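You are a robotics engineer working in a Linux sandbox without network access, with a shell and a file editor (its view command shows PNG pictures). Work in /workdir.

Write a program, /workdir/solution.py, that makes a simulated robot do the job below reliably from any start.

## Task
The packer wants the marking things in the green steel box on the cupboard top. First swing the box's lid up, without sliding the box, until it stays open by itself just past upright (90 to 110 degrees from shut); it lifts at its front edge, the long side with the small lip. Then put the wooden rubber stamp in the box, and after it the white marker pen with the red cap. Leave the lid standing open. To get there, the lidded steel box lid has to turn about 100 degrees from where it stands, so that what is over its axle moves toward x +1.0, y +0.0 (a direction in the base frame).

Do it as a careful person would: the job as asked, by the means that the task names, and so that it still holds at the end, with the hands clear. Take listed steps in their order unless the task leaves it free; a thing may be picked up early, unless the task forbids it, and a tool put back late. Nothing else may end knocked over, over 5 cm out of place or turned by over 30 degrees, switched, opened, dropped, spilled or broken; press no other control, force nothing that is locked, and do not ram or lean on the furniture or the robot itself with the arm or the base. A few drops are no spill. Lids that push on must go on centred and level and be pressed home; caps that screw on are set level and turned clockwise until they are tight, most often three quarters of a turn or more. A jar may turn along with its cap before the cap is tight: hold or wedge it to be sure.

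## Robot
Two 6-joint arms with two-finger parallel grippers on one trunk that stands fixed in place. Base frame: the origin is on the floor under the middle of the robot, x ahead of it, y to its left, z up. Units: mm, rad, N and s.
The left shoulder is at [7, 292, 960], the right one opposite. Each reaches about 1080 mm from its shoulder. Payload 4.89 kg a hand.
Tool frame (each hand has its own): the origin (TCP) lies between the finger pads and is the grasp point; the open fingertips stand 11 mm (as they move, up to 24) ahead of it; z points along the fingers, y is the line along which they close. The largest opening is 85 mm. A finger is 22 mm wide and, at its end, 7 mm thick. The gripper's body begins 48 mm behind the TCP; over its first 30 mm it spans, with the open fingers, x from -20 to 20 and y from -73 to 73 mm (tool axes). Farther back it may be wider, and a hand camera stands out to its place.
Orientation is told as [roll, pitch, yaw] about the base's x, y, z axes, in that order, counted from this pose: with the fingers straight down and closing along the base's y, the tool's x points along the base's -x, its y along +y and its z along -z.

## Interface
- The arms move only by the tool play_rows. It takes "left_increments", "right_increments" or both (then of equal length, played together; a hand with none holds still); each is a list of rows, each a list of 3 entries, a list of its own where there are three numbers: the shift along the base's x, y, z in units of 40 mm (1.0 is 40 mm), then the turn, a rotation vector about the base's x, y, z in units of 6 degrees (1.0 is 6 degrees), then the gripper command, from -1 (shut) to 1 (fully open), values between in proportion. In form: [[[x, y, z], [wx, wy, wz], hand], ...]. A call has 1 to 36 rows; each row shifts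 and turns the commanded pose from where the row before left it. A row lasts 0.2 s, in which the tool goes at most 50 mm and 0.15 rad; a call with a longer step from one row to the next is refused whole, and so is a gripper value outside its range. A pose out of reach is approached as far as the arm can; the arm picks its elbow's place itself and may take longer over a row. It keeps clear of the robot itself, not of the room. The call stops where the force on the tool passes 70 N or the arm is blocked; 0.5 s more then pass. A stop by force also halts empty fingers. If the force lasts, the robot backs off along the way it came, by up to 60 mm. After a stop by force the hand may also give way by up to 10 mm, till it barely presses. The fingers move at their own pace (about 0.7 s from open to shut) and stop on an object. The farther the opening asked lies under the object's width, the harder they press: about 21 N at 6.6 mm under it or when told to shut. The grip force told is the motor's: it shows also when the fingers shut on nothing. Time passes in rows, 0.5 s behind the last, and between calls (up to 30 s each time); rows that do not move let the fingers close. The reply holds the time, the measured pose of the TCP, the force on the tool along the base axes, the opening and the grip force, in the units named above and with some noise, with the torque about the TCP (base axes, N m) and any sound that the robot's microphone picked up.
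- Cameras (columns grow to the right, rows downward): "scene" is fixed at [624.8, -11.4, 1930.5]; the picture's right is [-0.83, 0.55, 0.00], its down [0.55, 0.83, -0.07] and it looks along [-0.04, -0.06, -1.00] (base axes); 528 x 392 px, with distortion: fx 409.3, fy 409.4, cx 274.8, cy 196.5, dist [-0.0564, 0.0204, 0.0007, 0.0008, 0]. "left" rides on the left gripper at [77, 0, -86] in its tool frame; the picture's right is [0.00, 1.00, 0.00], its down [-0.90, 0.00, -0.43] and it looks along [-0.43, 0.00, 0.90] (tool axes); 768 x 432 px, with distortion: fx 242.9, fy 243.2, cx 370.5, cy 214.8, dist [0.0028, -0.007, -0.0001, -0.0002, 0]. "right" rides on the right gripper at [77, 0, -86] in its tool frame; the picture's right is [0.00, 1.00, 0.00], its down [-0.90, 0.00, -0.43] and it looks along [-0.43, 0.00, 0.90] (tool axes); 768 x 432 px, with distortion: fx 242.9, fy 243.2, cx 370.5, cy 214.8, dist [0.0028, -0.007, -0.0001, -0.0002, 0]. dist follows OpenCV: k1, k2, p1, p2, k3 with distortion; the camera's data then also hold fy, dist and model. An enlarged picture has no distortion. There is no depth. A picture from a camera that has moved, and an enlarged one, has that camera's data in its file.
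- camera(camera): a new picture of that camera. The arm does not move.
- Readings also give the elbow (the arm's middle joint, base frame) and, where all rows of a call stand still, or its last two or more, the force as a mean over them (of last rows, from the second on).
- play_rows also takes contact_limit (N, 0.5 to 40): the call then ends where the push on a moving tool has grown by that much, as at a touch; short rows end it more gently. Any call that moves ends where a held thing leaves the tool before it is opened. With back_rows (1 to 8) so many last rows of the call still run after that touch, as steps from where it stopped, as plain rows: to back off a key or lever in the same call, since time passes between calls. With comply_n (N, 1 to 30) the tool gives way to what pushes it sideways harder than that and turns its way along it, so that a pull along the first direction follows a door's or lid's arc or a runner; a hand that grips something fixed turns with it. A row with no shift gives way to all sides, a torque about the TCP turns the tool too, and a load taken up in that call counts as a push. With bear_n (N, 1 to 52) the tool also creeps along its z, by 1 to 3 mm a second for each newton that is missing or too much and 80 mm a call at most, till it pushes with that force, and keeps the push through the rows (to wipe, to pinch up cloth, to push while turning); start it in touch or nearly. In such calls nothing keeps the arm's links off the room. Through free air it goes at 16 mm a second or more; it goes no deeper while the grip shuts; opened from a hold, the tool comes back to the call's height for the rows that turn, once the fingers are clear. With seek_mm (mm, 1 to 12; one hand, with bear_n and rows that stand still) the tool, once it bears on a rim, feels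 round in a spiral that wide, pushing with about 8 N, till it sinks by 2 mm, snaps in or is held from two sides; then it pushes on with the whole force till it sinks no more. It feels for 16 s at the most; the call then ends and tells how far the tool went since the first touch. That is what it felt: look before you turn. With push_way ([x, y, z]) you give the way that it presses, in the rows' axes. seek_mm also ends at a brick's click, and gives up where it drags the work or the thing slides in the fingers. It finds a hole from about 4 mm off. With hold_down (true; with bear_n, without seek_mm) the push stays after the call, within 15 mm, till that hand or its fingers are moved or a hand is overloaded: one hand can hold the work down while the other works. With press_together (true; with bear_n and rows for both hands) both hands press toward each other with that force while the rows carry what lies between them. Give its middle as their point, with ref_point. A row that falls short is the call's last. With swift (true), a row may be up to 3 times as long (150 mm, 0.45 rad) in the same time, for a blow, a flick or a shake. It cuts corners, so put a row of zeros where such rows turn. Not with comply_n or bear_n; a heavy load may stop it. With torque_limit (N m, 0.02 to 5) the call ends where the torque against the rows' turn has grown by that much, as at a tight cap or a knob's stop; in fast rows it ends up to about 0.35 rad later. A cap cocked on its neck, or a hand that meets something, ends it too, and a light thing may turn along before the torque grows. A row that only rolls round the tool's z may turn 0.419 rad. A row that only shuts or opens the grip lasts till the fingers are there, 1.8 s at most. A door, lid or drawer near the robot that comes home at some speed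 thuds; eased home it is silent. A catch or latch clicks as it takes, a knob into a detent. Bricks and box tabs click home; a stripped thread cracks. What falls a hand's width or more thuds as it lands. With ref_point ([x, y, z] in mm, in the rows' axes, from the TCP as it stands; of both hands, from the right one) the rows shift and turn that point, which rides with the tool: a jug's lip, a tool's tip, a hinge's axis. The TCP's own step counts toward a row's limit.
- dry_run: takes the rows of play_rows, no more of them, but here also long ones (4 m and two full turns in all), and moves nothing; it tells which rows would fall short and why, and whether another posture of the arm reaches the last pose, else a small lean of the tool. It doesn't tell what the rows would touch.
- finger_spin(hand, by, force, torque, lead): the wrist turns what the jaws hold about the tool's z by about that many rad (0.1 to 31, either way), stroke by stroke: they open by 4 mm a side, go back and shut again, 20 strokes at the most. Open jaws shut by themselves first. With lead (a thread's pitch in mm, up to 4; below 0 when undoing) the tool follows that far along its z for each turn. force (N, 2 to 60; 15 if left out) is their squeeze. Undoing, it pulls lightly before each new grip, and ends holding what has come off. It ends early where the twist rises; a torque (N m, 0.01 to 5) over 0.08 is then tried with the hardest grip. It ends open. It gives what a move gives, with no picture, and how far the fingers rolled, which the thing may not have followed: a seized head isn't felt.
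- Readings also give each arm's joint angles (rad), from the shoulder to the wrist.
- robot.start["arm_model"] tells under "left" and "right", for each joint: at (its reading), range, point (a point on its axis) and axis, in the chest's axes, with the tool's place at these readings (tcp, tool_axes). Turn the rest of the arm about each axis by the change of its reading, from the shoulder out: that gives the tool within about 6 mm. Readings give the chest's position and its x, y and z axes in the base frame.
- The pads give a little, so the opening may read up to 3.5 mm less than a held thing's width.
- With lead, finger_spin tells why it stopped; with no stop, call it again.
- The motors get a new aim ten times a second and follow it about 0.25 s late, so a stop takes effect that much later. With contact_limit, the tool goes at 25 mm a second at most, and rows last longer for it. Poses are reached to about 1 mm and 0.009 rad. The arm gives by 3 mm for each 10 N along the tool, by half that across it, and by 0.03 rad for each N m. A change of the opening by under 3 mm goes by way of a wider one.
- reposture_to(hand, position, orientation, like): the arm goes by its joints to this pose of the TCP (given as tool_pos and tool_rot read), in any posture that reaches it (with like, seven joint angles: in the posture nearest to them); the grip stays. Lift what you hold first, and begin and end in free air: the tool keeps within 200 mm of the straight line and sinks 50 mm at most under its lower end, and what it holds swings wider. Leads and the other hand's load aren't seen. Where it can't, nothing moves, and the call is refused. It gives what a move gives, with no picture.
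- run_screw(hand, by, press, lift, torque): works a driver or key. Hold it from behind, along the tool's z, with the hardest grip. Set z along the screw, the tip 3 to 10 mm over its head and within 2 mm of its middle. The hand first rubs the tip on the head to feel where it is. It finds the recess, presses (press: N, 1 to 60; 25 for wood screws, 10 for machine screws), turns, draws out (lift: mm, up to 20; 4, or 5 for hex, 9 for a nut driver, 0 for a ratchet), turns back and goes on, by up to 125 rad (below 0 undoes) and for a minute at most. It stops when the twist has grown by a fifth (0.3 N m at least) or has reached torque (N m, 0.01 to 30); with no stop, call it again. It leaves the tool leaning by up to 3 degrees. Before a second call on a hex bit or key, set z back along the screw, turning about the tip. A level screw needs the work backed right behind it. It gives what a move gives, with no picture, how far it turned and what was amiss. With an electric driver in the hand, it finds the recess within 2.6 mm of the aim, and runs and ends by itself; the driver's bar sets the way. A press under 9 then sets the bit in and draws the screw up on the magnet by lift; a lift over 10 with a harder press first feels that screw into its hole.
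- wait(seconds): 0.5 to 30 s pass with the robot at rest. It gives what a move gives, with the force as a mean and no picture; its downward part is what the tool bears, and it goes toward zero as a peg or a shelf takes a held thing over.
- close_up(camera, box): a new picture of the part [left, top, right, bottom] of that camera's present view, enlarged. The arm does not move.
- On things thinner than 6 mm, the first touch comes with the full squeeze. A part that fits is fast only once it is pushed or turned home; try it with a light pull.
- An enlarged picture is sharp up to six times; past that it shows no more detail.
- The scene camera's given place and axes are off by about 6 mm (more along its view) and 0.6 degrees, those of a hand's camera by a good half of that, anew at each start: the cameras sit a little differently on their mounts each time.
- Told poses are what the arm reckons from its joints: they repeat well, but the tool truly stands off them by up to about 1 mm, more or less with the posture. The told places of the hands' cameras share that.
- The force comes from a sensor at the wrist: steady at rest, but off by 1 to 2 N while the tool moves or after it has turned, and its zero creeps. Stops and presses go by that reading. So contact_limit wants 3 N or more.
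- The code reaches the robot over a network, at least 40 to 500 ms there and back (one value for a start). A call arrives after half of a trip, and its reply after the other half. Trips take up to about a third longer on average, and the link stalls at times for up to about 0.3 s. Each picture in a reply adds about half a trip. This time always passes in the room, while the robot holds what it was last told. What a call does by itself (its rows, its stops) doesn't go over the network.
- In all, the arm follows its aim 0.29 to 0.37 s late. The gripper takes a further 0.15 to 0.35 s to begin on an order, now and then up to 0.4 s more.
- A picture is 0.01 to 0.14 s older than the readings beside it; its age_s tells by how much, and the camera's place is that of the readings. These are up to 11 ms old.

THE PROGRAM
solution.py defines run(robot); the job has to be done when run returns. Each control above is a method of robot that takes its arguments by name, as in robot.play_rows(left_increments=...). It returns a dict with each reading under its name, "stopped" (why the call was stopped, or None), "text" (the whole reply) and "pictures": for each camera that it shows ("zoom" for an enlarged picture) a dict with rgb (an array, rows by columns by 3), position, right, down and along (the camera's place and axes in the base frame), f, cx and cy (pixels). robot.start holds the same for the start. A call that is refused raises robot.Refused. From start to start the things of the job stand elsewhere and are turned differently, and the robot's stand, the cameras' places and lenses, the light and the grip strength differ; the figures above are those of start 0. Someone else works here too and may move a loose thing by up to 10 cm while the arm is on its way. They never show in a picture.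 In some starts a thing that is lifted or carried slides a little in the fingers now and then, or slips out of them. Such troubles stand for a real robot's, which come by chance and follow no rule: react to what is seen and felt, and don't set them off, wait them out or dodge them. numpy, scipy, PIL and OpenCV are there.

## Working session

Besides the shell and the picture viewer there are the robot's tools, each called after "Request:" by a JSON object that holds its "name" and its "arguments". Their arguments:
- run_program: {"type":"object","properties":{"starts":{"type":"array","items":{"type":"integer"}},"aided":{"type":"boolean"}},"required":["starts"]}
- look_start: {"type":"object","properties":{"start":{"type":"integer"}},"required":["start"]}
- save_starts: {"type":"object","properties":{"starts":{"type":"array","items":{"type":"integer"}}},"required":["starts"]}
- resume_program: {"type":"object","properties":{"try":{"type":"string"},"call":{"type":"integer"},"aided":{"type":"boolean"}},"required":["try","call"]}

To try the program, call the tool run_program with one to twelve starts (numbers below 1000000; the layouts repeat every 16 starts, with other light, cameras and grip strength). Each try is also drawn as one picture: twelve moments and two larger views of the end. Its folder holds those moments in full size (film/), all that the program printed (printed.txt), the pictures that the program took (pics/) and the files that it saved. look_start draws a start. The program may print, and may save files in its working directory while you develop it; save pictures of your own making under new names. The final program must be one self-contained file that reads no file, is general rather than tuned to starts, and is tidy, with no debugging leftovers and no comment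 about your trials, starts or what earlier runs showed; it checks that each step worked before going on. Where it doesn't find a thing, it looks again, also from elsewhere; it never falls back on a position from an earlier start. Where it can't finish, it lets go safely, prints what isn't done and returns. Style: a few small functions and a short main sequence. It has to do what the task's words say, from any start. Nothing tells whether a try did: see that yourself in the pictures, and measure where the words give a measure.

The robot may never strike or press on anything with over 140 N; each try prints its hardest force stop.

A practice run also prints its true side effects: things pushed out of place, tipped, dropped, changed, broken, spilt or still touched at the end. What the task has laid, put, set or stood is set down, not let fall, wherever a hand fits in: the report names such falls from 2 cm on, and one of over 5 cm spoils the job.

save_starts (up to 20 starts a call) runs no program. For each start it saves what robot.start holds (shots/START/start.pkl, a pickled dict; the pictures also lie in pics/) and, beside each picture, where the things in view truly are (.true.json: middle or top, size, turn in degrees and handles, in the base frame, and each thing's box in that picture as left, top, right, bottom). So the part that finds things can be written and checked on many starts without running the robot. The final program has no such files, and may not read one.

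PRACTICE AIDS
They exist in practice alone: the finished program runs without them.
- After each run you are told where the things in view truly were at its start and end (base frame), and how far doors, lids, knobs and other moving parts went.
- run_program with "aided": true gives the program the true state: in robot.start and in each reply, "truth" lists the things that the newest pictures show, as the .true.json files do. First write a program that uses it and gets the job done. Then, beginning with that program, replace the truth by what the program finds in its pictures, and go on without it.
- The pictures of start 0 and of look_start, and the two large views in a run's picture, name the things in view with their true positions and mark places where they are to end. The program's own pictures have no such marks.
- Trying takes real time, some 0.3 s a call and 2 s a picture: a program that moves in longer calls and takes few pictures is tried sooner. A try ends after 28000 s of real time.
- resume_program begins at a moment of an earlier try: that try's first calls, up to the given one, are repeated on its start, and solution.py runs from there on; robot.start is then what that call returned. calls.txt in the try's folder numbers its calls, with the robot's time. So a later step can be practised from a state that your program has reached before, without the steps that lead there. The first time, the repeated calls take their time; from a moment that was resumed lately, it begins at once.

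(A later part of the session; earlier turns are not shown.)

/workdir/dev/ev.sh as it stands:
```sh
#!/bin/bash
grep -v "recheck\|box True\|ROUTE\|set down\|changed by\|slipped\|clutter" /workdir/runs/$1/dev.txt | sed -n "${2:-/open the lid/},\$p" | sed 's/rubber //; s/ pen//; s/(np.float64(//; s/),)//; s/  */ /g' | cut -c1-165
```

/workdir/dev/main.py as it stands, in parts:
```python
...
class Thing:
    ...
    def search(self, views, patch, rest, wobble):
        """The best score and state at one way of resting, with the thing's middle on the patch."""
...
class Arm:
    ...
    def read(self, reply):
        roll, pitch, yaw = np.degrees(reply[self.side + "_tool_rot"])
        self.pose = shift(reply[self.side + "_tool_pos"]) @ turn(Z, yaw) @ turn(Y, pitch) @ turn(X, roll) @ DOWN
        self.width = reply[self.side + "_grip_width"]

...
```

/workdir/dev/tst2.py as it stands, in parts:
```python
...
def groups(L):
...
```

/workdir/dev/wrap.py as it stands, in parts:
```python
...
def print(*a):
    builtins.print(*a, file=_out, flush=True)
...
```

Request:
{"name": "run_program", "arguments": {"starts": [107,108,109,110,111,112,113,114,115,116,117,118], "aided": true}}

```text
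start 107: the program ran to its end; ended at 269 s after 117 calls; force stops 0; side effects: stamp was dropped, not set down; marker was dropped, not set down; rubber stamp was let fall 8 cm into its place; marker pen was let fall 7 cm into its place; picture: runs/037_start107/film.png
truly, at the start (base frame, mm): lidded steel box lid middle [798.0, 0.0, 926.0], turned to -0.0 degrees (shut 0.0, open 105.0); rubber stamp middle [834.0, -274.0, 889.0], turned -153.0 degrees; marker pen middle [800.0, 240.0, 859.0], turned 180.0 degrees
truly, at the end (base frame, mm): lidded steel box lid middle [930.0, 0.0, 984.0], turned to 105.0 degrees (shut 0.0, open 105.0); rubber stamp middle [795.0, -42.0, 870.0], turned -148.0 degrees; cash box top [800.0, 0.0, 854.0], turned -90.0 degrees; marker pen middle [796.0, 43.0, 862.0], turned 165.0 degrees
truly, parts that move: lidded steel box lid turns from 0 (shut) to 105 (open) degrees: -0 at the start, -0 to 105 on the way, 105 at the end; kitchen scale tare button slides from 0 (shut) to 2 (open) mm: -0 at the start, -0 to -0 on the way, -0 at the end; right packing cupboard door turns from 0 (shut) to 108 (open) degrees: 0 at the start, 0 to 0 on the way, 0 at the end; spray bottle trigger turns from 0 (shut) to 20 (open) degrees: -0 at the start, -0 to -0 on the way, -0 at the end; left packing cupboard door turns from 0 (shut) to 108 (open) degrees: 0 at the start, 0 to 0 on the way, 0 at the end

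start 108: the program ran to its end; ended at 305 s after 132 calls; force stops 0; side effects: marker was dropped, not set down; marker pen was let fall 6 cm into its place; picture: runs/037_start108/film.png
truly, at the start (base frame, mm): lidded steel box lid middle [798.0, 0.0, 926.0], turned to -0.0 degrees (shut 0.0, open 105.0); rubber stamp middle [943.0, -392.0, 889.0], turned -174.0 degrees; marker pen middle [800.0, 240.0, 859.0], turned 180.0 degrees
truly, at the end (base frame, mm): lidded steel box lid middle [930.0, 0.0, 984.0], turned to 105.0 degrees (shut 0.0, open 105.0); rubber stamp middle [793.0, -58.0, 870.0], turned 177.0 degrees; cash box top [800.0, 0.0, 854.0], turned -90.0 degrees; marker pen middle [807.0, 59.0, 864.0], turned -148.0 degrees
truly, parts that move: lidded steel box lid turns from 0 (shut) to 105 (open) degrees: -0 at the start, -0 to 105 on the way, 105 at the end; kitchen scale tare button slides from 0 (shut) to 2 (open) mm: -0 at the start, -0 to -0 on the way, -0 at the end; right packing cupboard door turns from 0 (shut) to 108 (open) degrees: 0 at the start, 0 to 0 on the way, 0 at the end; spray bottle trigger turns from 0 (shut) to 20 (open) degrees: -0 at the start, -0 to -0 on the way, -0 at the end; left packing cupboard door turns from 0 (shut) to 108 (open) degrees: 0 at the start, 0 to 0 on the way, 0 at the end

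start 109: the program ran to its end; ended at 524 s after 240 calls; force stops 0; side effects: marker was dropped, not set down; marker pen was let fall 6 cm into its place; picture: runs/037_start109/film.png
truly, at the start (base frame, mm): lidded steel box lid middle [748.0, 0.0, 926.0], turned to -0.0 degrees (shut 0.0, open 105.0); rubber stamp middle [945.0, -142.0, 889.0], turned -5.0 degrees; marker pen middle [750.0, 240.0, 859.0], turned 180.0 degrees
truly, at the end (base frame, mm): lidded steel box lid middle [876.0, 11.0, 984.0], turned to 105.0 degrees (shut 0.0, open 105.0); rubber stamp middle [760.0, -53.0, 893.0], turned 7.0 degrees; cash box top [746.0, 17.0, 854.0], turned -93.0 degrees; marker pen middle [709.0, 150.0, 859.0], turned 179.0 degrees; order card middle [738.0, -370.0, 851.0], turned -86.0 degrees
truly, parts that move: lidded steel box lid turns from 0 (shut) to 105 (open) degrees: -0 at the start, -0 to 105 on the way, 105 at the end; kitchen scale tare button slides from 0 (shut) to 2 (open) mm: -0 at the start, -0 to -0 on the way, -0 at the end; spray bottle trigger turns from 0 (shut) to 20 (open) degrees: -0 at the start, -0 to -0 on the way, -0 at the end; right packing cupboard door turns from 0 (shut) to 108 (open) degrees: 0 at the start, 0 to 0 on the way, 0 at the end; left packing cupboard door turns from 0 (shut) to 108 (open) degrees: 0 at the start, 0 to 0 on the way, 0 at the end

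start 110: the program ran to its end; ended at 294 s after 119 calls; force stops 0; side effects: marker was dropped, not set down; marker pen was let fall 7 cm into its place; picture: runs/037_start110/film.png
truly, at the start (base frame, mm): lidded steel box lid middle [748.0, 0.0, 926.0], turned to -0.0 degrees (shut 0.0, open 105.0); rubber stamp middle [831.0, -377.0, 889.0], turned -51.0 degrees; marker pen middle [750.0, 240.0, 859.0], turned 180.0 degrees
truly, at the end (base frame, mm): lidded steel box lid middle [880.0, 0.0, 984.0], turned to 105.0 degrees (shut 0.0, open 105.0); rubber stamp middle [769.0, -62.0, 893.0], turned -44.0 degrees; cash box top [750.0, 0.0, 854.0], turned -90.0 degrees; marker pen middle [763.0, 69.0, 864.0], turned -149.0 degrees; order card middle [738.0, -370.0, 851.0], turned -86.0 degrees
truly, parts that move: lidded steel box lid turns from 0 (shut) to 105 (open) degrees: -0 at the start, -0 to 105 on the way, 105 at the end; kitchen scale tare button slides from 0 (shut) to 2 (open) mm: -0 at the start, -0 to -0 on the way, -0 at the end; right packing cupboard door turns from 0 (shut) to 108 (open) degrees: 0 at the start, 0 to 0 on the way, 0 at the end; spray bottle trigger turns from 0 (shut) to 20 (open) degrees: -0 at the start, -0 to -0 on the way, -0 at the end; left packing cupboard door turns from 0 (shut) to 108 (open) degrees: 0 at the start, 0 to 0 on the way, 0 at the end

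start 111: the program ran to its end; ended at 318 s after 147 calls; force stops 0; side effects: none; picture: runs/037_start111/film.png
truly, at the start (base frame, mm): lidded steel box lid middle [748.0, -50.0, 926.0], turned to -0.0 degrees (shut 0.0, open 105.0); rubber stamp middle [822.0, -419.0, 889.0], turned 147.0 degrees; marker pen middle [750.0, 190.0, 859.0], turned 180.0 degrees; order card middle [738.0, -420.0, 851.0], turned -86.0 degrees
truly, at the end (base frame, mm): lidded steel box lid middle [880.0, -50.0, 984.0], turned to 105.0 degrees (shut 0.0, open 105.0); rubber stamp middle [772.0, -122.0, 893.0], turned 145.0 degrees; cash box top [750.0, -50.0, 854.0], turned -90.0 degrees; marker pen middle [754.0, -2.0, 862.0], turned -141.0 degrees; order card middle [738.0, -420.0, 851.0], turned -86.0 degrees
truly, parts that move: lidded steel box lid turns from 0 (shut) to 105 (open) degrees: -0 at the start, -0 to 105 on the way, 105 at the end; kitchen scale tare button slides from 0 (shut) to 2 (open) mm: -0 at the start, -0 to -0 on the way, -0 at the end; right packing cupboard door turns from 0 (shut) to 108 (open) degrees: 0 at the start, 0 to 0 on the way, 0 at the end; left packing cupboard door turns from 0 (shut) to 108 (open) degrees: 0 at the start, 0 to 0 on the way, 0 at the end

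start 112: the program ran to its end; ended at 281 s after 147 calls; force stops 0; side effects: marker on the floor; marker was dropped, not set down; picture: runs/037_start112/film.png
truly, at the start (base frame, mm): lidded steel box lid middle [798.0, -50.0, 926.0], turned to -0.0 degrees (shut 0.0, open 105.0); rubber stamp middle [853.0, -327.0, 889.0], turned -103.0 degrees; marker pen middle [800.0, 190.0, 859.0], turned -180.0 degrees
truly, at the end (base frame, mm): lidded steel box lid middle [930.0, -50.0, 984.0], turned to 105.0 degrees (shut 0.0, open 105.0); rubber stamp middle [838.0, -62.0, 876.0], turned 83.0 degrees; cash box top [800.0, -50.0, 854.0], turned -90.0 degrees; marker pen middle [527.0, 375.0, 10.0], turned 22.0 degrees
truly, parts that move: lidded steel box lid turns from 0 (shut) to 105 (open) degrees: -0 at the start, -0 to 105 on the way, 105 at the end; kitchen scale tare button slides from 0 (shut) to 2 (open) mm: -0 at the start, -0 to -0 on the way, -0 at the end; right packing cupboard door turns from 0 (shut) to 108 (open) degrees: 0 at the start, 0 to 0 on the way, 0 at the end; left packing cupboard door turns from 0 (shut) to 108 (open) degrees: 0 at the start, 0 to 0 on the way, -0 at the end

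start 113: the program ran to its end; ended at 289 s after 140 calls; force stops 0; side effects: rubber stamp was let fall 4 cm into its place; picture: runs/037_start113/film.png
truly, at the start (base frame, mm): lidded steel box lid middle [798.0, 0.0, 926.0], turned to -0.0 degrees (shut 0.0, open 105.0); rubber stamp middle [764.0, -188.0, 889.0], turned -176.0 degrees; marker pen middle [800.0, 240.0, 859.0], turned 180.0 degrees
truly, at the end (base frame, mm): lidded steel box lid middle [930.0, 0.0, 984.0], turned to 105.0 degrees (shut 0.0, open 105.0); rubber stamp middle [760.0, -92.0, 893.0], turned -172.0 degrees; cash box top [800.0, 0.0, 854.0], turned -90.0 degrees; marker pen middle [798.0, 40.0, 863.0], turned 149.0 degrees
truly, parts that move: lidded steel box lid turns from 0 (shut) to 105 (open) degrees: -0 at the start, -0 to 105 on the way, 105 at the end; kitchen scale tare button slides from 0 (shut) to 2 (open) mm: -0 at the start, -0 to -0 on the way, -0 at the end; right packing cupboard door turns from 0 (shut) to 108 (open) degrees: 0 at the start, 0 to 0 on the way, 0 at the end; left packing cupboard door turns from 0 (shut) to 108 (open) degrees: 0 at the start, 0 to 0 on the way, 0 at the end

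start 114: the program ran to its end; ended at 377 s after 147 calls; force stops 0; side effects: none; picture: runs/037_start114/film.png
truly, at the start (base frame, mm): lidded steel box lid middle [798.0, -50.0, 926.0], turned to -0.0 degrees (shut 0.0, open 105.0); rubber stamp middle [865.0, -329.0, 889.0], turned -92.0 degrees; marker pen middle [800.0, 190.0, 859.0], turned 180.0 degrees
truly, at the end (base frame, mm): lidded steel box lid middle [930.0, -50.0, 984.0], turned to 105.0 degrees (shut 0.0, open 105.0); rubber stamp middle [819.0, -110.0, 893.0], turned -92.0 degrees; cash box top [800.0, -50.0, 854.0], turned -90.0 degrees; marker pen middle [799.0, 3.0, 862.0], turned -139.0 degrees
truly, parts that move: lidded steel box lid turns from 0 (shut) to 105 (open) degrees: -0 at the start, -0 to 105 on the way, 105 at the end; kitchen scale tare button slides from 0 (shut) to 2 (open) mm: -0 at the start, -0 to -0 on the way, -0 at the end; spray bottle trigger turns from 0 (shut) to 20 (open) degrees: -0 at the start, -0 to -0 on the way, -0 at the end; right packing cupboard door turns from 0 (shut) to 108 (open) degrees: 0 at the start, 0 to 0 on the way, 0 at the end; left packing cupboard door turns from 0 (shut) to 108 (open) degrees: 0 at the start, 0 to 0 on the way, 0 at the end

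start 115: the program ran to its end; ended at 328 s after 148 calls; force stops 0; side effects: none; picture: runs/037_start115/film.png
truly, at the start (base frame, mm): lidded steel box lid middle [848.0, 50.0, 926.0], turned to -0.0 degrees (shut 0.0, open 105.0); rubber stamp middle [826.0, -153.0, 889.0], turned -157.0 degrees; marker pen middle [850.0, 290.0, 859.0], turned 180.0 degrees
truly, at the end (base frame, mm): lidded steel box lid middle [980.0, 50.0, 984.0], turned to 105.0 degrees (shut 0.0, open 105.0); rubber stamp middle [822.0, -32.0, 893.0], turned 11.0 degrees; cash box top [850.0, 50.0, 854.0], turned -90.0 degrees; marker pen middle [832.0, 75.0, 863.0], turned 116.0 degrees
truly, parts that move: lidded steel box lid turns from 0 (shut) to 105 (open) degrees: -0 at the start, -0 to 105 on the way, 105 at the end; kitchen scale tare button slides from 0 (shut) to 2 (open) mm: -0 at the start, -0 to -0 on the way, -0 at the end; spray bottle trigger turns from 0 (shut) to 20 (open) degrees: -0 at the start, -0 to -0 on the way, -0 at the end; right packing cupboard door turns from 0 (shut) to 108 (open) degrees: 0 at the start, 0 to 0 on the way, 0 at the end; left packing cupboard door turns from 0 (shut) to 108 (open) degrees: 0 at the start, 0 to 0 on the way, 0 at the end

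start 116: the program ran to its end; ended at 319 s after 148 calls; force stops 0; side effects: none; picture: runs/037_start116/film.png
truly, at the start (base frame, mm): lidded steel box lid middle [848.0, -50.0, 926.0], turned to -0.0 degrees (shut 0.0, open 105.0); rubber stamp middle [820.0, -281.0, 889.0], turned -64.0 degrees; marker pen middle [850.0, 190.0, 859.0], turned -180.0 degrees
truly, at the end (base frame, mm): lidded steel box lid middle [980.0, -50.0, 984.0], turned to 105.0 degrees (shut 0.0, open 105.0); rubber stamp middle [829.0, -110.0, 893.0], turned -55.0 degrees; cash box top [850.0, -50.0, 854.0], turned -90.0 degrees; marker pen middle [818.0, -7.0, 862.0], turned -112.0 degrees
truly, parts that move: lidded steel box lid turns from 0 (shut) to 105 (open) degrees: -0 at the start, -0 to 105 on the way, 105 at the end; kitchen scale tare button slides from 0 (shut) to 2 (open) mm: -0 at the start, -0 to -0 on the way, -0 at the end; right packing cupboard door turns from 0 (shut) to 108 (open) degrees: 0 at the start, 0 to 0 on the way, 0 at the end; left packing cupboard door turns from 0 (shut) to 108 (open) degrees: 0 at the start, 0 to 0 on the way, 0 at the end

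start 117: the program ran to its end; ended at 225 s after 102 calls; force stops 0; side effects: marker was dropped, not set down; rubber stamp was let fall 4 cm into its place; marker pen was let fall 5 cm into its place; picture: runs/037_start117/film.png
truly, at the start (base frame, mm): lidded steel box lid middle [748.0, 50.0, 926.0], turned to -0.0 degrees (shut 0.0, open 105.0); rubber stamp middle [802.0, -155.0, 889.0], turned 35.0 degrees; marker pen middle [750.0, 290.0, 859.0], turned 180.0 degrees
truly, at the end (base frame, mm): lidded steel box lid middle [880.0, 50.0, 984.0], turned to 105.0 degrees (shut 0.0, open 105.0); rubber stamp middle [761.0, -8.0, 870.0], turned 9.0 degrees; cash box top [750.0, 50.0, 854.0], turned -90.0 degrees; marker pen middle [750.0, 97.0, 862.0], turned -171.0 degrees; order card middle [738.0, -320.0, 851.0], turned -86.0 degrees; measuring jug middle [778.0, -530.0, 922.0], turned -90.0 degrees
truly, parts that move: lidded steel box lid turns from 0 (shut) to 105 (open) degrees: -0 at the start, -0 to 105 on the way, 105 at the end; kitchen scale tare button slides from 0 (shut) to 2 (open) mm: -0 at the start, -0 to -0 on the way, -0 at the end; right packing cupboard door turns from 0 (shut) to 108 (open) degrees: 0 at the start, 0 to 0 on the way, 0 at the end; spray bottle trigger turns from 0 (shut) to 20 (open) degrees: -0 at the start, -0 to -0 on the way, -0 at the end; left packing cupboard door turns from 0 (shut) to 108 (open) degrees: 0 at the start, 0 to 0 on the way, 0 at the end

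start 118: the program ran to its end; ended at 334 s after 153 calls; force stops 0; side effects: marker was dropped, not set down; marker pen was let fall 5 cm into its place; picture: runs/037_start118/film.png
truly, at the start (base frame, mm): lidded steel box lid middle [798.0, 0.0, 926.0], turned to -0.0 degrees (shut 0.0, open 105.0); rubber stamp middle [936.0, -45.0, 889.0], turned -114.0 degrees; marker pen middle [800.0, 240.0, 859.0], turned -180.0 degrees
truly, at the end (base frame, mm): lidded steel box lid middle [930.0, 0.0, 984.0], turned to 105.0 degrees (shut 0.0, open 105.0); rubber stamp middle [806.0, -49.0, 870.0], turned -112.0 degrees; cash box top [800.0, 0.0, 854.0], turned -90.0 degrees; marker pen middle [806.0, 69.0, 864.0], turned -159.0 degrees
truly, parts that move: lidded steel box lid turns from 0 (shut) to 105 (open) degrees: -0 at the start, -0 to 105 on the way, 105 at the end; kitchen scale tare button slides from 0 (shut) to 2 (open) mm: -0 at the start, -0 to -0 on the way, -0 at the end; spray bottle trigger turns from 0 (shut) to 20 (open) degrees: -0 at the start, -0 to -0 on the way, -0 at the end; right packing cupboard door turns from 0 (shut) to 108 (open) degrees: 0 at the start, 0 to 0 on the way, 0 at the end; left packing cupboard door turns from 0 (shut) to 108 (open) degrees: 0 at the start, 0 to 0 on the way, 0 at the end
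```

```bash
cd /workdir/dev; python3 sm.py 037 | cut -c1-260; ./ev.sh 037_start109 "/put the stamp/"; ./ev.sh 037_start112 "/put the stamp/"
```

```text
037_start107 ok picks 4 swings 1 lid [104.4] calls 117 clock 269.3 SLIP-rubber SLIP-rubber SLIP-marker SLIP-marker | box moved 0 0
037_start108 ok picks 5 swings 1 lid [105.8] calls 132 clock 304.9 SLIP-rubber SLIP-rubber SLIP-marker SLIP-marker | box moved 0 0
037_start109 FAIL picks 8 swings 1 lid [104.6] calls 240 clock 523.9 SLIP-rubber SLIP-rubber SLIP-marker SLIP-marker stop: the held thing left the tool; SLIP-marker stop: the held thing left the tool; SLIP-marker nopick nopick nopick nopick nopick nopick Stopp
037_start110 ok picks 4 swings 1 lid [104.7] calls 119 clock 294.1 SLIP-rubber SLIP-rubber SLIP-marker | box moved -0 0
037_start111 ok picks 6 swings 1 lid [105.1] calls 147 clock 318.3 SLIP-rubber SLIP-rubber SLIP-marker SLIP-marker | box moved 0 -0
037_start112 FAIL picks 3 swings 1 lid [104.6] calls 147 clock 281.2 SLIP-rubber SLIP-marker SLIP-marker nofind nofind nofind nofind nofind Stopped, as the marker pen was not found. Not done: put the  | box moved -0 0
037_start113 ok picks 5 swings 1 lid [105.0] calls 140 clock 288.5 SLIP-rubber stop: the held thing left the tool; SLIP-marker SLIP-marker stop: the held thing left the tool; SLIP-marker nopick | box moved 0 0
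037_start114 ok picks 6 swings 1 lid [105.6] calls 147 clock 376.9 SLIP-rubber SLIP-rubber SLIP-marker SLIP-marker | box moved 0 0
037_start115 ok picks 6 swings 1 lid [104.5] calls 148 clock 328.3 SLIP-rubber SLIP-rubber SLIP-marker SLIP-marker | box moved 0 -0
037_start116 ok picks 6 swings 1 lid [104.4] calls 148 clock 319.1 SLIP-rubber SLIP-rubber SLIP-marker SLIP-marker | box moved 0 -0
037_start117 ok picks 3 swings 1 lid [105.5] calls 102 clock 225.2 SLIP-rubber stop: the held thing left the tool; SLIP-marker SLIP-marker | box moved 0 -0
037_start118 ok picks 5 swings 1 lid [104.0] calls 153 clock 334.0 nofind SLIP-rubber SLIP-rubber SLIP-marker | box moved 0 0
Done: put the stamp in the box
#110 find marker [0.57, 0.28, 0.5] [690.4 237.1 859.9 179.3 90. 0. ] err [-1.1 -3.6 0.9] true [750. 240. 859.] tilt 0 yaw 180.0 
#110 GRASP left [748.4 236.4 876.4] hd -1 lean 0 open [51. 17.] 0.1s
#117 picked True width 16.8 [749.4 239.1 876.1] hd -1 lean 0
#117 PLACE [749.9 49.9 880.4] hd 44 lean 0 0.9s
#119 INJECT marker [749.1 118.7 948.5]
#126 find marker [0.55, 0.27, 0.49] [ 661.8 150.4 859.9 -165.5 90. 0. ] err [-2.5 -3. 1.9] true [721. 168. 858.] tilt 54 yaw -167.0 
#126 GRASP left [763.7 179.1 881.3] hd 16 lean 13 open [39. 17.] 0.2s
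#133 picked True width 16.8 [765. 180.5 880.9] hd 16 lean 13
#133 PLACE [761.9 62.9 885.2] hd 61 lean 13 0.9s
#135 INJECT marker [765.1 180.5 960.6]
#142 find marker [0.55, 0.29, 0.44] [ 674. 134.3 859.9 -162.2 90. 0. ] err [-2.3 -2.8 0.9] true [732. 155. 859.] tilt 18 yaw -161.0 
#142 GRASP left [759. 166.3 882.9] hd 21 lean 19 open [29. 17.] 0.3s
#149 picked True width 16.8 [760.1 165.5 882.2] hd 21 lean 19
#149 PLACE [752.9 60.9 886.5] hd 66 lean 19 1.2s
 #150 STOP left stopped in row 10 (left hand): the held thing left the tool; the commanded [721.8 165.2 950.8] F [0.4, 0.2, 0.0] w 0.0
#157 find marker [0.56, 0.26, 0.45] [ 658.3 133.1 859.9 -164.1 90. 0. ] err [-1.4 -3.8 0.9] true [716. 153. 859.] tilt 18 yaw -164.0 
#157 GRASP left [758.8 166.5 882.9] hd 19 lean 19 open [29. 17.] 0.3s
#164 picked True width 16.8 [760. 171. 882.6] hd 19 lean 19
#164 PLACE [780.9 49.5 886.9] hd 49 lean 19 1.1s
 #165 STOP left stopped in row 10 (left hand): the held thing left the tool; the commanded [721.1 171.2 945.2] F [0.3, 0.5, -0.3] w 0.0
#172 find marker [0.57, 0.27, 0.45] [ 653.6 125. 859.9 -159.8 90. 0. ] err [-0.5 -3.9 0.9] true [709. 149. 859.] tilt 18 yaw -159.0 
#172 GRASP left [683.3 133.4 882.2] hd 19 lean 13 open [51. 17.] 0.2s
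#180 picked False width 50.8 [685.5 132.3 884.9] hd 17 lean 13
#186 find marker [0.43, 0.26, 0.4] [ 652.6 131.3 859.9 -168.4 90. 0. ] err [-0.1 -0.9 -0.1] true [710. 144. 860.] tilt 36 yaw -169.0 
#186 GRASP left [652.6 136. 881.4] hd -1 lean 52 open [51. 17.] 0.2s
#190 picked False width 50.8 [643.9 138. 887.9] hd -1 lean 52
#196 find marker [0.48, 0.26, 0.39] [ 650.9 131.2 859.9 -168.8 90. 0. ] err [-1.7 -2.5 -0.1] true [710. 145. 860.] tilt 35 yaw -170.0 
#196 GRASP left [690.8 136.7 882.2] hd -167 lean 13 open [51. 17.] 0.3s
#203 picked False width 51.6 [690.6 141. 885.3] hd -168 lean 13
#209 find marker [0.28, 0.28, 0.28] [648.5 147.8 859.9 178.2 90. 0. ] err [-2. -2.1 0.9] true [709. 148. 859.] tilt 6 yaw 179.0 
#209 GRASP left [656. 149.8 882.7] hd -5 lean 21 open [51. 17.] 0.1s
#213 picked False width 51.3 [652.2 149.1 887. ] hd -5 lean 22
#219 find marker [0.29, 0.28, 0.29] [648.2 146.3 859.9 181.6 90. 0. ] err [-2.3 -0.1 0.9] true [709. 148. 859.] tilt 6 yaw 179.0 
#219 GRASP left [648.8 144. 878. ] hd -172 lean 50 open [29. 17.] 0.2s
#223 picked False width 29.3 [641.1 146.4 883.1] hd -172 lean 50
#229 find marker [0.4, 0.28, 0.35] [648. 149.9 859.9 180.9 90. 0. ] err [-2.5 0.9 0.9] true [709. 150. 859.] tilt 18 yaw 179.0 
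#229 GRASP left [650.9 145.4 881.7] hd 11 lean 43 open [29. 17.] 0.2s
#233 picked False width 28.7 [643.4 142.7 888.8] hd 11 lean 42
#239 find marker [0.34, 0.28, 0.32] [648.6 149.3 859.9 181.4 90. 0. ] err [-1.9 0.7 0.9] true [709. 150. 859.] tilt 18 yaw 179.0 
Stopped, as the marker could not be moved to its place. Not done: put the marker in the box; check the result
END {'stamp': ([760.0, -53.0, 893.0], 0), 'marker': ([709.0, 150.0, 859.0], 18)}
calls 240 clock 523.9
Done: put the stamp in the box
#60 find marker [0.6, 0.28, 0.55] [ 739.9 189.1 858.5 -181.4 90. 0. ] err [-1.6 -2.3 -0.5] true [800. 190. 859.] tilt 0 yaw -180.0 
#60 GRASP left [797.9 187.7 875. ] hd -1 lean 0 open [51. 17.] 0.2s
#66 picked True width 16.8 [797.2 189.2 874.6] hd -1 lean 0
#66 PLACE [801.7 1.4 878.9] hd 44 lean 0 1.0s
#68 INJECT marker [798.5 103.9 946.3]
#75 find marker [0.56, 0.29, 0.53] [ 733.6 94.5 858.5 -164.5 90. 0. ] err [-1. -2.9 -0.5] true [791. 113. 859.] tilt 18 yaw -165.0 
#75 GRASP left [835. 124.9 880. ] hd 17 lean 13 open [39. 17.] 0.3s
#82 picked True width 16.8 [835.7 123.2 880.6] hd 17 lean 13
#82 PLACE [812.4 12.5 884.9] hd 62 lean 13 1.3s
#84 INJECT marker [769.7 123.6 959.9]
#91 find marker [0.0, 0.0, 0.0] None None 
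#104 find marker [0.01, 0.01, 0.01] None None 
#118 find marker [0.02, 0.02, 0.04] None None 
#132 find marker [0.01, 0.01, 0.01] None None 
#146 find marker [0.01, 0.02, 0.02] None None 
Stopped, as the marker was not found. Not done: put the marker in the box; check the result
END {'stamp': ([838.0, -62.0, 876.0], 108), 'marker': ([527.0, 375.0, 10.0], 36)}
calls 147 clock 281.2
```

View /workdir/runs/037_start109/film.png

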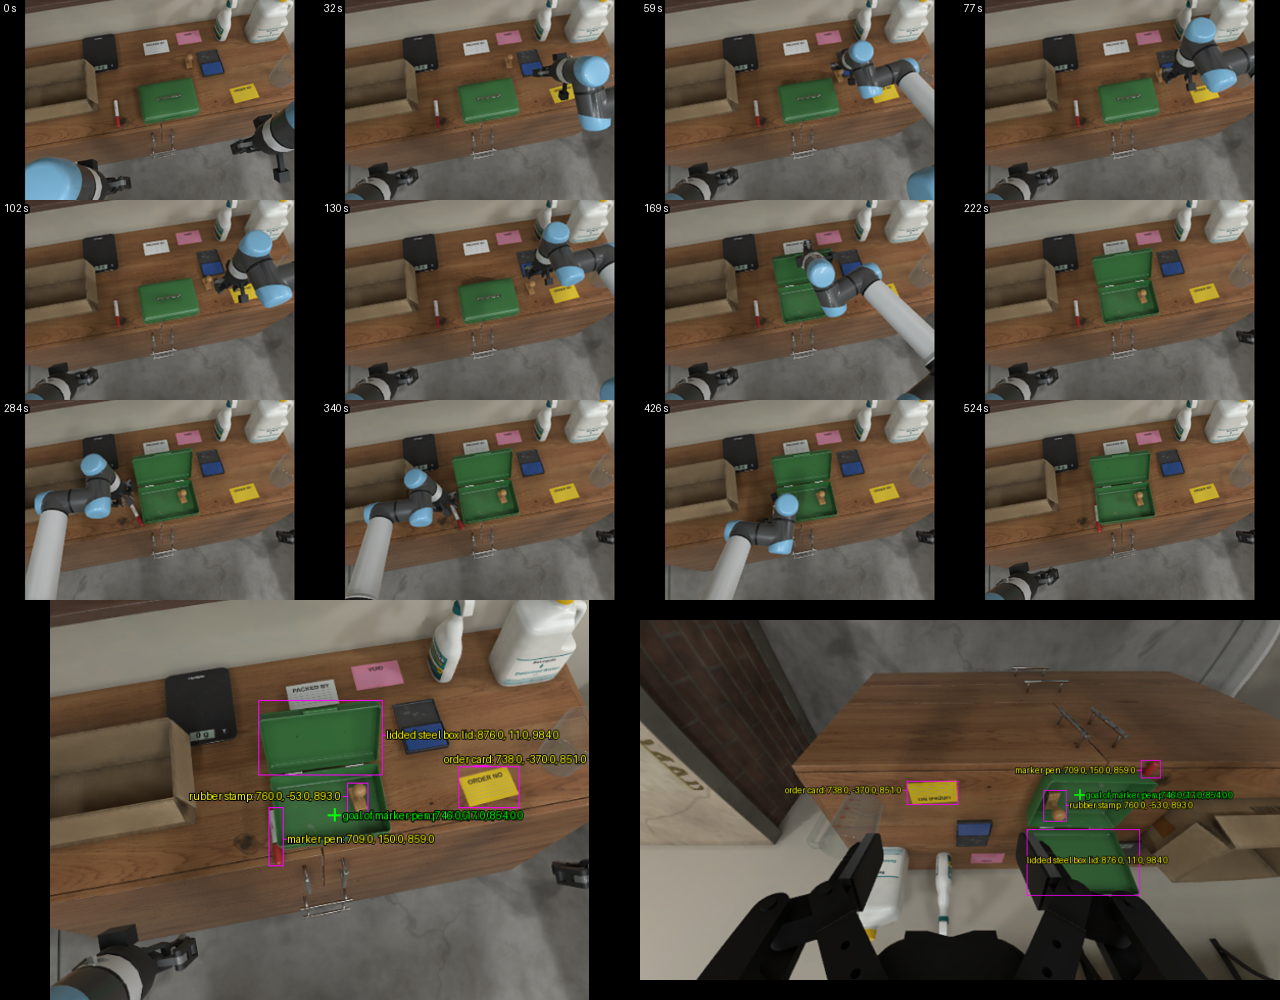

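```bash
cd /workdir/dev; python3 - <<'EOF'
import glob,re
for f in sorted(glob.glob('/workdir/runs/0*/dev.txt')):
    L=open(f).read().split('\n')
    for i,l in enumerate(L):
        if 'held thing left' in l:
            pk=[x for x in L[:i] if 'picked True' in x][-1]
            g=[x for x in L[:i] if 'GRASP' in x][-1]
            bx=[x for x in L[:i] if 'box True' in x][-1]
            nx=[x for x in L[i:] if ' find ' in x and 'true' in x][:1]
            print(f.split('/')[-2], 'box',re.search(r'\[\s*(\S+)\s+(\S+)',bx).groups(), pk.split('True')[1], '| row',re.search(r'row (\d+)',l)[1], re.search(r'commanded\s*(\[.*?\])',l)[1], '->', nx and re.search(r'true (\[.*?\])',nx[0])[1])
EOF
./ev.sh 037_start113 "/put the stamp/"
```

```text
019_start40 box ('800.', '-49.7')  width 16.8 [797.5 188.1 877. ] hd -1 lean 0 | row 10 [797.5 188.  907. ] -> [803. 199. 858.]
Done: put the stamp in the box
#60 find marker [0.59, 0.28, 0.55] [ 741.2 237.8 859.4 -180.2 90. 0. ] err [-0.3 -2.5 0.4] true [800. 240. 859.] tilt 0 yaw 180.0 
#60 GRASP left [799.2 237.5 875.9] hd -0 lean 0 open [51. 17.] 0.2s
#67 picked True width 16.7 [798.2 238.7 875.5] hd -0 lean 0
#67 PLACE [799.6 47.2 879.8] hd 45 lean 0 1.0s
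 #68 STOP left stopped in row 8 (left hand): the held thing left the tool; the commanded p [797.7 238.9 905.2] F [0.0, 0.4, 0.0] w 0.0
#69 INJECT marker [797.7 238.9 905.2]
#76 find marker [0.61, 0.28, 0.58] [ 745.5 234.1 859.4 -177.1 90. 0. ] err [-0.1 -1.9 1.4] true [804. 239. 858.] tilt 36 yaw -177.0 
#76 GRASP left [803.4 237. 875.9] hd 3 lean 0 open [51. 17.] 0.2s
#83 picked True width 16.7 [803.1 238.4 874.7] hd 3 lean 0
#83 PLACE [801.1 37.5 879. ] hd -42 lean 0 0.8s
#85 INJECT marker [801.8 138.5 947.4]
#92 find marker [0.59, 0.28, 0.55] [804.5 277.5 859.4 157.3 90. 0. ] err [-0.6 -2.1 1.4] true [859. 257. 858.] tilt 54 yaw 161.0 
#92 GRASP left [804. 275.2 878. ] hd -17 lean 50 open [39. 17.] 0.2s
#98 picked True width 17.9 [803.5 273. 878.9] hd -17 lean 50
#98 PLACE [808.4 41.6 883.2] hd -77 lean 50 0.7s
 #99 STOP left stopped in row 8 (left hand): the held thing left the tool; the commanded p [769.8 273.8 910. ] F [0.5, 1.1, -1.2] w 0.0
#106 find marker [0.61, 0.28, 0.58] [803.3 276.1 859.4 160.9 90. 0. ] err [-0.5 -2.1 1.4] true [859. 259. 858.] tilt 36 yaw 162.0 
#106 GRASP left [803. 273.7 878. ] hd -13 lean 50 open [39. 17.] 0.1s
#109 picked False width 38.8 [742.3 281.2 929.4] hd -13 lean 51
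#115 find marker [0.62, 0.29, 0.52] [804.4 277.8 859.4 159.4 90. 0. ] err [ 0.1 -1.8 1.4] true [859. 259. 858.] tilt 36 yaw 162.0 
#115 GRASP left [894.1 239.2 882.9] hd -15 lean 25 open [29. 17.] 0.3s
#121 picked True width 16.7 [890.7 236.9 882.5] hd -15 lean 25
#121 PLACE [827.1 16.4 886.8] hd -30 lean 25 0.8s
#130 find marker [0.6, 0.31, 0.54] [749.7 70.3 859.4 146.9 90. 0. ] err [ 0.7 -1.6 -3.6] true [798. 40. 863.] tilt 18 yaw 149.0 
Done: put the marker in the box
#135 find stamp [0.52, 0.23, 0.19, 0.27] [763.4 -93.6 912.4 9. 0. 0. ] err [ 3.4 -1.6 -2.6] true [760. -92. 915.] tilt 0 yaw -172.0 
Done: check the result
END {'stamp': ([760.0, -92.0, 893.0], 0), 'marker': ([798.0, 40.0, 863.0], 18)}
calls 140 clock 288.5Traceback (most recent call last):
  File "<stdin>", line 10, in <module>
TypeError: 'NoneType' object is not subscriptable
```

```bash
cd /workdir/dev; cat > slips.py <<'EOF'
import glob,re
for f in sorted(glob.glob('/workdir/runs/0*/dev.txt')):
    L=open(f).read().split('\n')
    for i,l in enumerate(L):
        if 'held thing left' in l:
            pk=[x for x in L[:i] if 'picked True' in x][-1]
            bx=[x for x in L[:i] if 'box True' in x][-1]
            nx=[x for x in L[i:] if ' find ' in x and 'true' in x][:1]
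            print(f.split('/')[-2], 'box',*re.search(r'\[\s*(\S+)\s+(\S+)',bx).groups(), pk.split('True')[1], '| row',re.search(r'row (\d+)',l)[1], re.search(r'(\[.*?\])',l)[1], '->', nx and re.search(r'true (\[.*?\])',nx[0])[1])
EOF
python3 slips.py; ls ../runs | wc -l
```

```text
019_start40 box 800. -49.7  width 16.8 [797.5 188.1 877. ] hd -1 lean 0 | row 10 [797.5 188.  907. ] -> [803. 199. 858.]
019_start51 box 849.6 51.2  width 20.4 [894.7 319.1 876.2] hd -3 lean 50 | row 9 [823.7 319.4 907.3] -> [928. 320. 859.]
021_start54 box 802.9 -0.6  width 30.8 [933.2 -48.  918.8] hd -0 lean 20 | row 14 [ 901.7 -102.7 1017.1] -> [910.  25. 866.]
022_start61 box 749. -1.3  width 30.8 [ 939.5 -143.1  922.3] hd -0 lean 20 | row 8 [ 883.6 -168.7  951.5] -> [ 933. -140.  911.]
025_start68 box 844.1 -59.2  width 16.8 [851.1 134.9 879.5] hd -1 lean 31 | row 8 [851.7 135.8 909.8] -> [864. 131. 860.]
025_start71 box 849.5 -1.  width 31.3 [ 896.7 -169.9  920.2] hd 30 lean 10 | row 9 [ 887.1 -137.6  990.8] -> [ 895. -179.  911.]
025_start74 box 749.8 -51.  width 17.6 [691.1 127.6 883.4] hd -30 lean 21 | row 10 [690.7 127.  953.8] -> [699.  87. 858.]
025_start78 box 750.4 -2.  width 16.7 [763.4 179.2 881.5] hd 17 lean 13 | row 8 [763.4 179.7 950.2] -> [737. 167. 860.]
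034_start92 box 799.1 -1.6  width 31.2 [ 940.7 -392.4  922.1] hd -0 lean 10 | row 27 [824.  -93.4 984. ] -> [ 789. -248.  866.]
035_start100 box 850.6 -50.9  width 30.8 [ 820.  -282.7  920.2] hd -0 lean 0 | row 11 [ 824.5 -212.2  990.7] -> [ 751. -274.  864.]
037_start109 box 751.4 -1.7  width 16.8 [760.1 165.5 882.2] hd 21 lean 19 | row 10 [721.8 165.2 950.8] -> [716. 153. 859.]
037_start109 box 751.4 -1.7  width 16.8 [760.  171.  882.6] hd 19 lean 19 | row 10 [721.1 171.2 945.2] -> [709. 149. 859.]
037_start113 box 799.4 -3.1  width 16.7 [798.2 238.7 875.5] hd -0 lean 0 | row 8 [797.7 238.9 905.2] -> [804. 239. 858.]
037_start113 box 799.4 -3.1  width 17.9 [803.5 273.  878.9] hd -17 lean 50 | row 8 [769.8 273.8 910. ] -> [859. 259. 858.]
037_start117 box 748.1 48.7  width 16.3 [747.6 288.6 876. ] hd -1 lean 0 | row 11 [748.  286.2 905.9] -> [751. 289. 859.]
146
```

```bash
cd /workdir/dev; cat > moves.py <<'EOF'
import glob,re,numpy as np
def nums(s): return np.array([float(x) for x in re.findall(r'-?\d+\.?\d*', s)])
n=0
for f in sorted(glob.glob('/workdir/runs/0*/dev.txt')):
    L=open(f).read().split('\n'); last={}; box=None; n+=1
    for i,l in enumerate(L):
        if 'box True' in l: box=nums(l.split('[')[1].split(']')[0])
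        if 'picked True' in l or 'INJECT' in l: last={}
        m=re.search(r'(find|recheck) (rubber stamp|marker pen).*true (\[.*?\]) tilt (\S+) yaw (\S+)',l)
        if m:
            p=nums(m[3])
            if m[2] in last and np.linalg.norm(p-last[m[2]][0])>25:
                print(f.split('/')[-2],m[2],last[m[2]][0]-box[:3].round(-1),'->',p-box[:3].round(-1),'yaw',last[m[2]][1],m[5], [x.split('GRASP')[1][:70] for x in L[i:] if 'GRASP' in x][:1])
            last[m[2]]=(p,m[5])
print(n)
EOF
python3 moves.py
```

```text
016_start22 marker pen [  0. 240.   9.] -> [ -6. 153.   8.] yaw 180.0 179.0 [' left [733.1 157.4 880. ] hd -14 lean 52 open (np.float64(29.0),) 0.2s']
016_start23 marker pen [  0. 240.   9.] -> [ -1. 183.  10.] yaw -180.0 179.0 [' left [845.3 183.5 880.5] hd -1 lean 8 open (np.float64(39.0),) 0.1s']
019_start44 marker pen [  0. 240.   9.] -> [ 85. 200.   9.] yaw 180.0 -179.0 [' left [882.2 198.1 877.4] hd 0 lean 10 open (np.float64(39.0),) 0.2s']
019_start51 marker pen [  0. 240.   9.] -> [ 90. 270.   9.] yaw 180.0 178.0 [' left [917.  320.9 877.7] hd -2 lean 20 open (np.float64(51.0),) 0.1s']
020_start54 marker pen [  0. 240.   9.] -> [  3. 291.   9.] yaw -180.0 178.0 [' left [781.4 292.  878.2] hd -3 lean 20 open (np.float64(51.0),) 0.2s']
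022_start57 marker pen [  0. 240.   9.] -> [ 27. 155.   8.] yaw 180.0 -179.0 [' left [850.3 157.9 881.8] hd -2 lean 19 open (np.float64(29.0),) 0.2s']
022_start67 marker pen [  3. 174.   9.] -> [ 68. 156.   9.] yaw 180.0 -179.0 [' left [940.  206.2 884.6] hd -6 lean 25 open (np.float64(29.0),) 0.2s']
025_start68 marker pen [ 10. 250.   9.] -> [ 25. 194.  10.] yaw 180.0 -177.0 [' left [852.4 132.4 879.9] hd -1 lean 31 open [39. 17.] 0.2s']
032_start89 marker pen [-10. 240.   9.] -> [ 48. 267.   9.] yaw 180.0 174.0 [' left [811.2 271.1 875. ] hd -6 lean 50 open [39. 17.] 0.2s']
105
```

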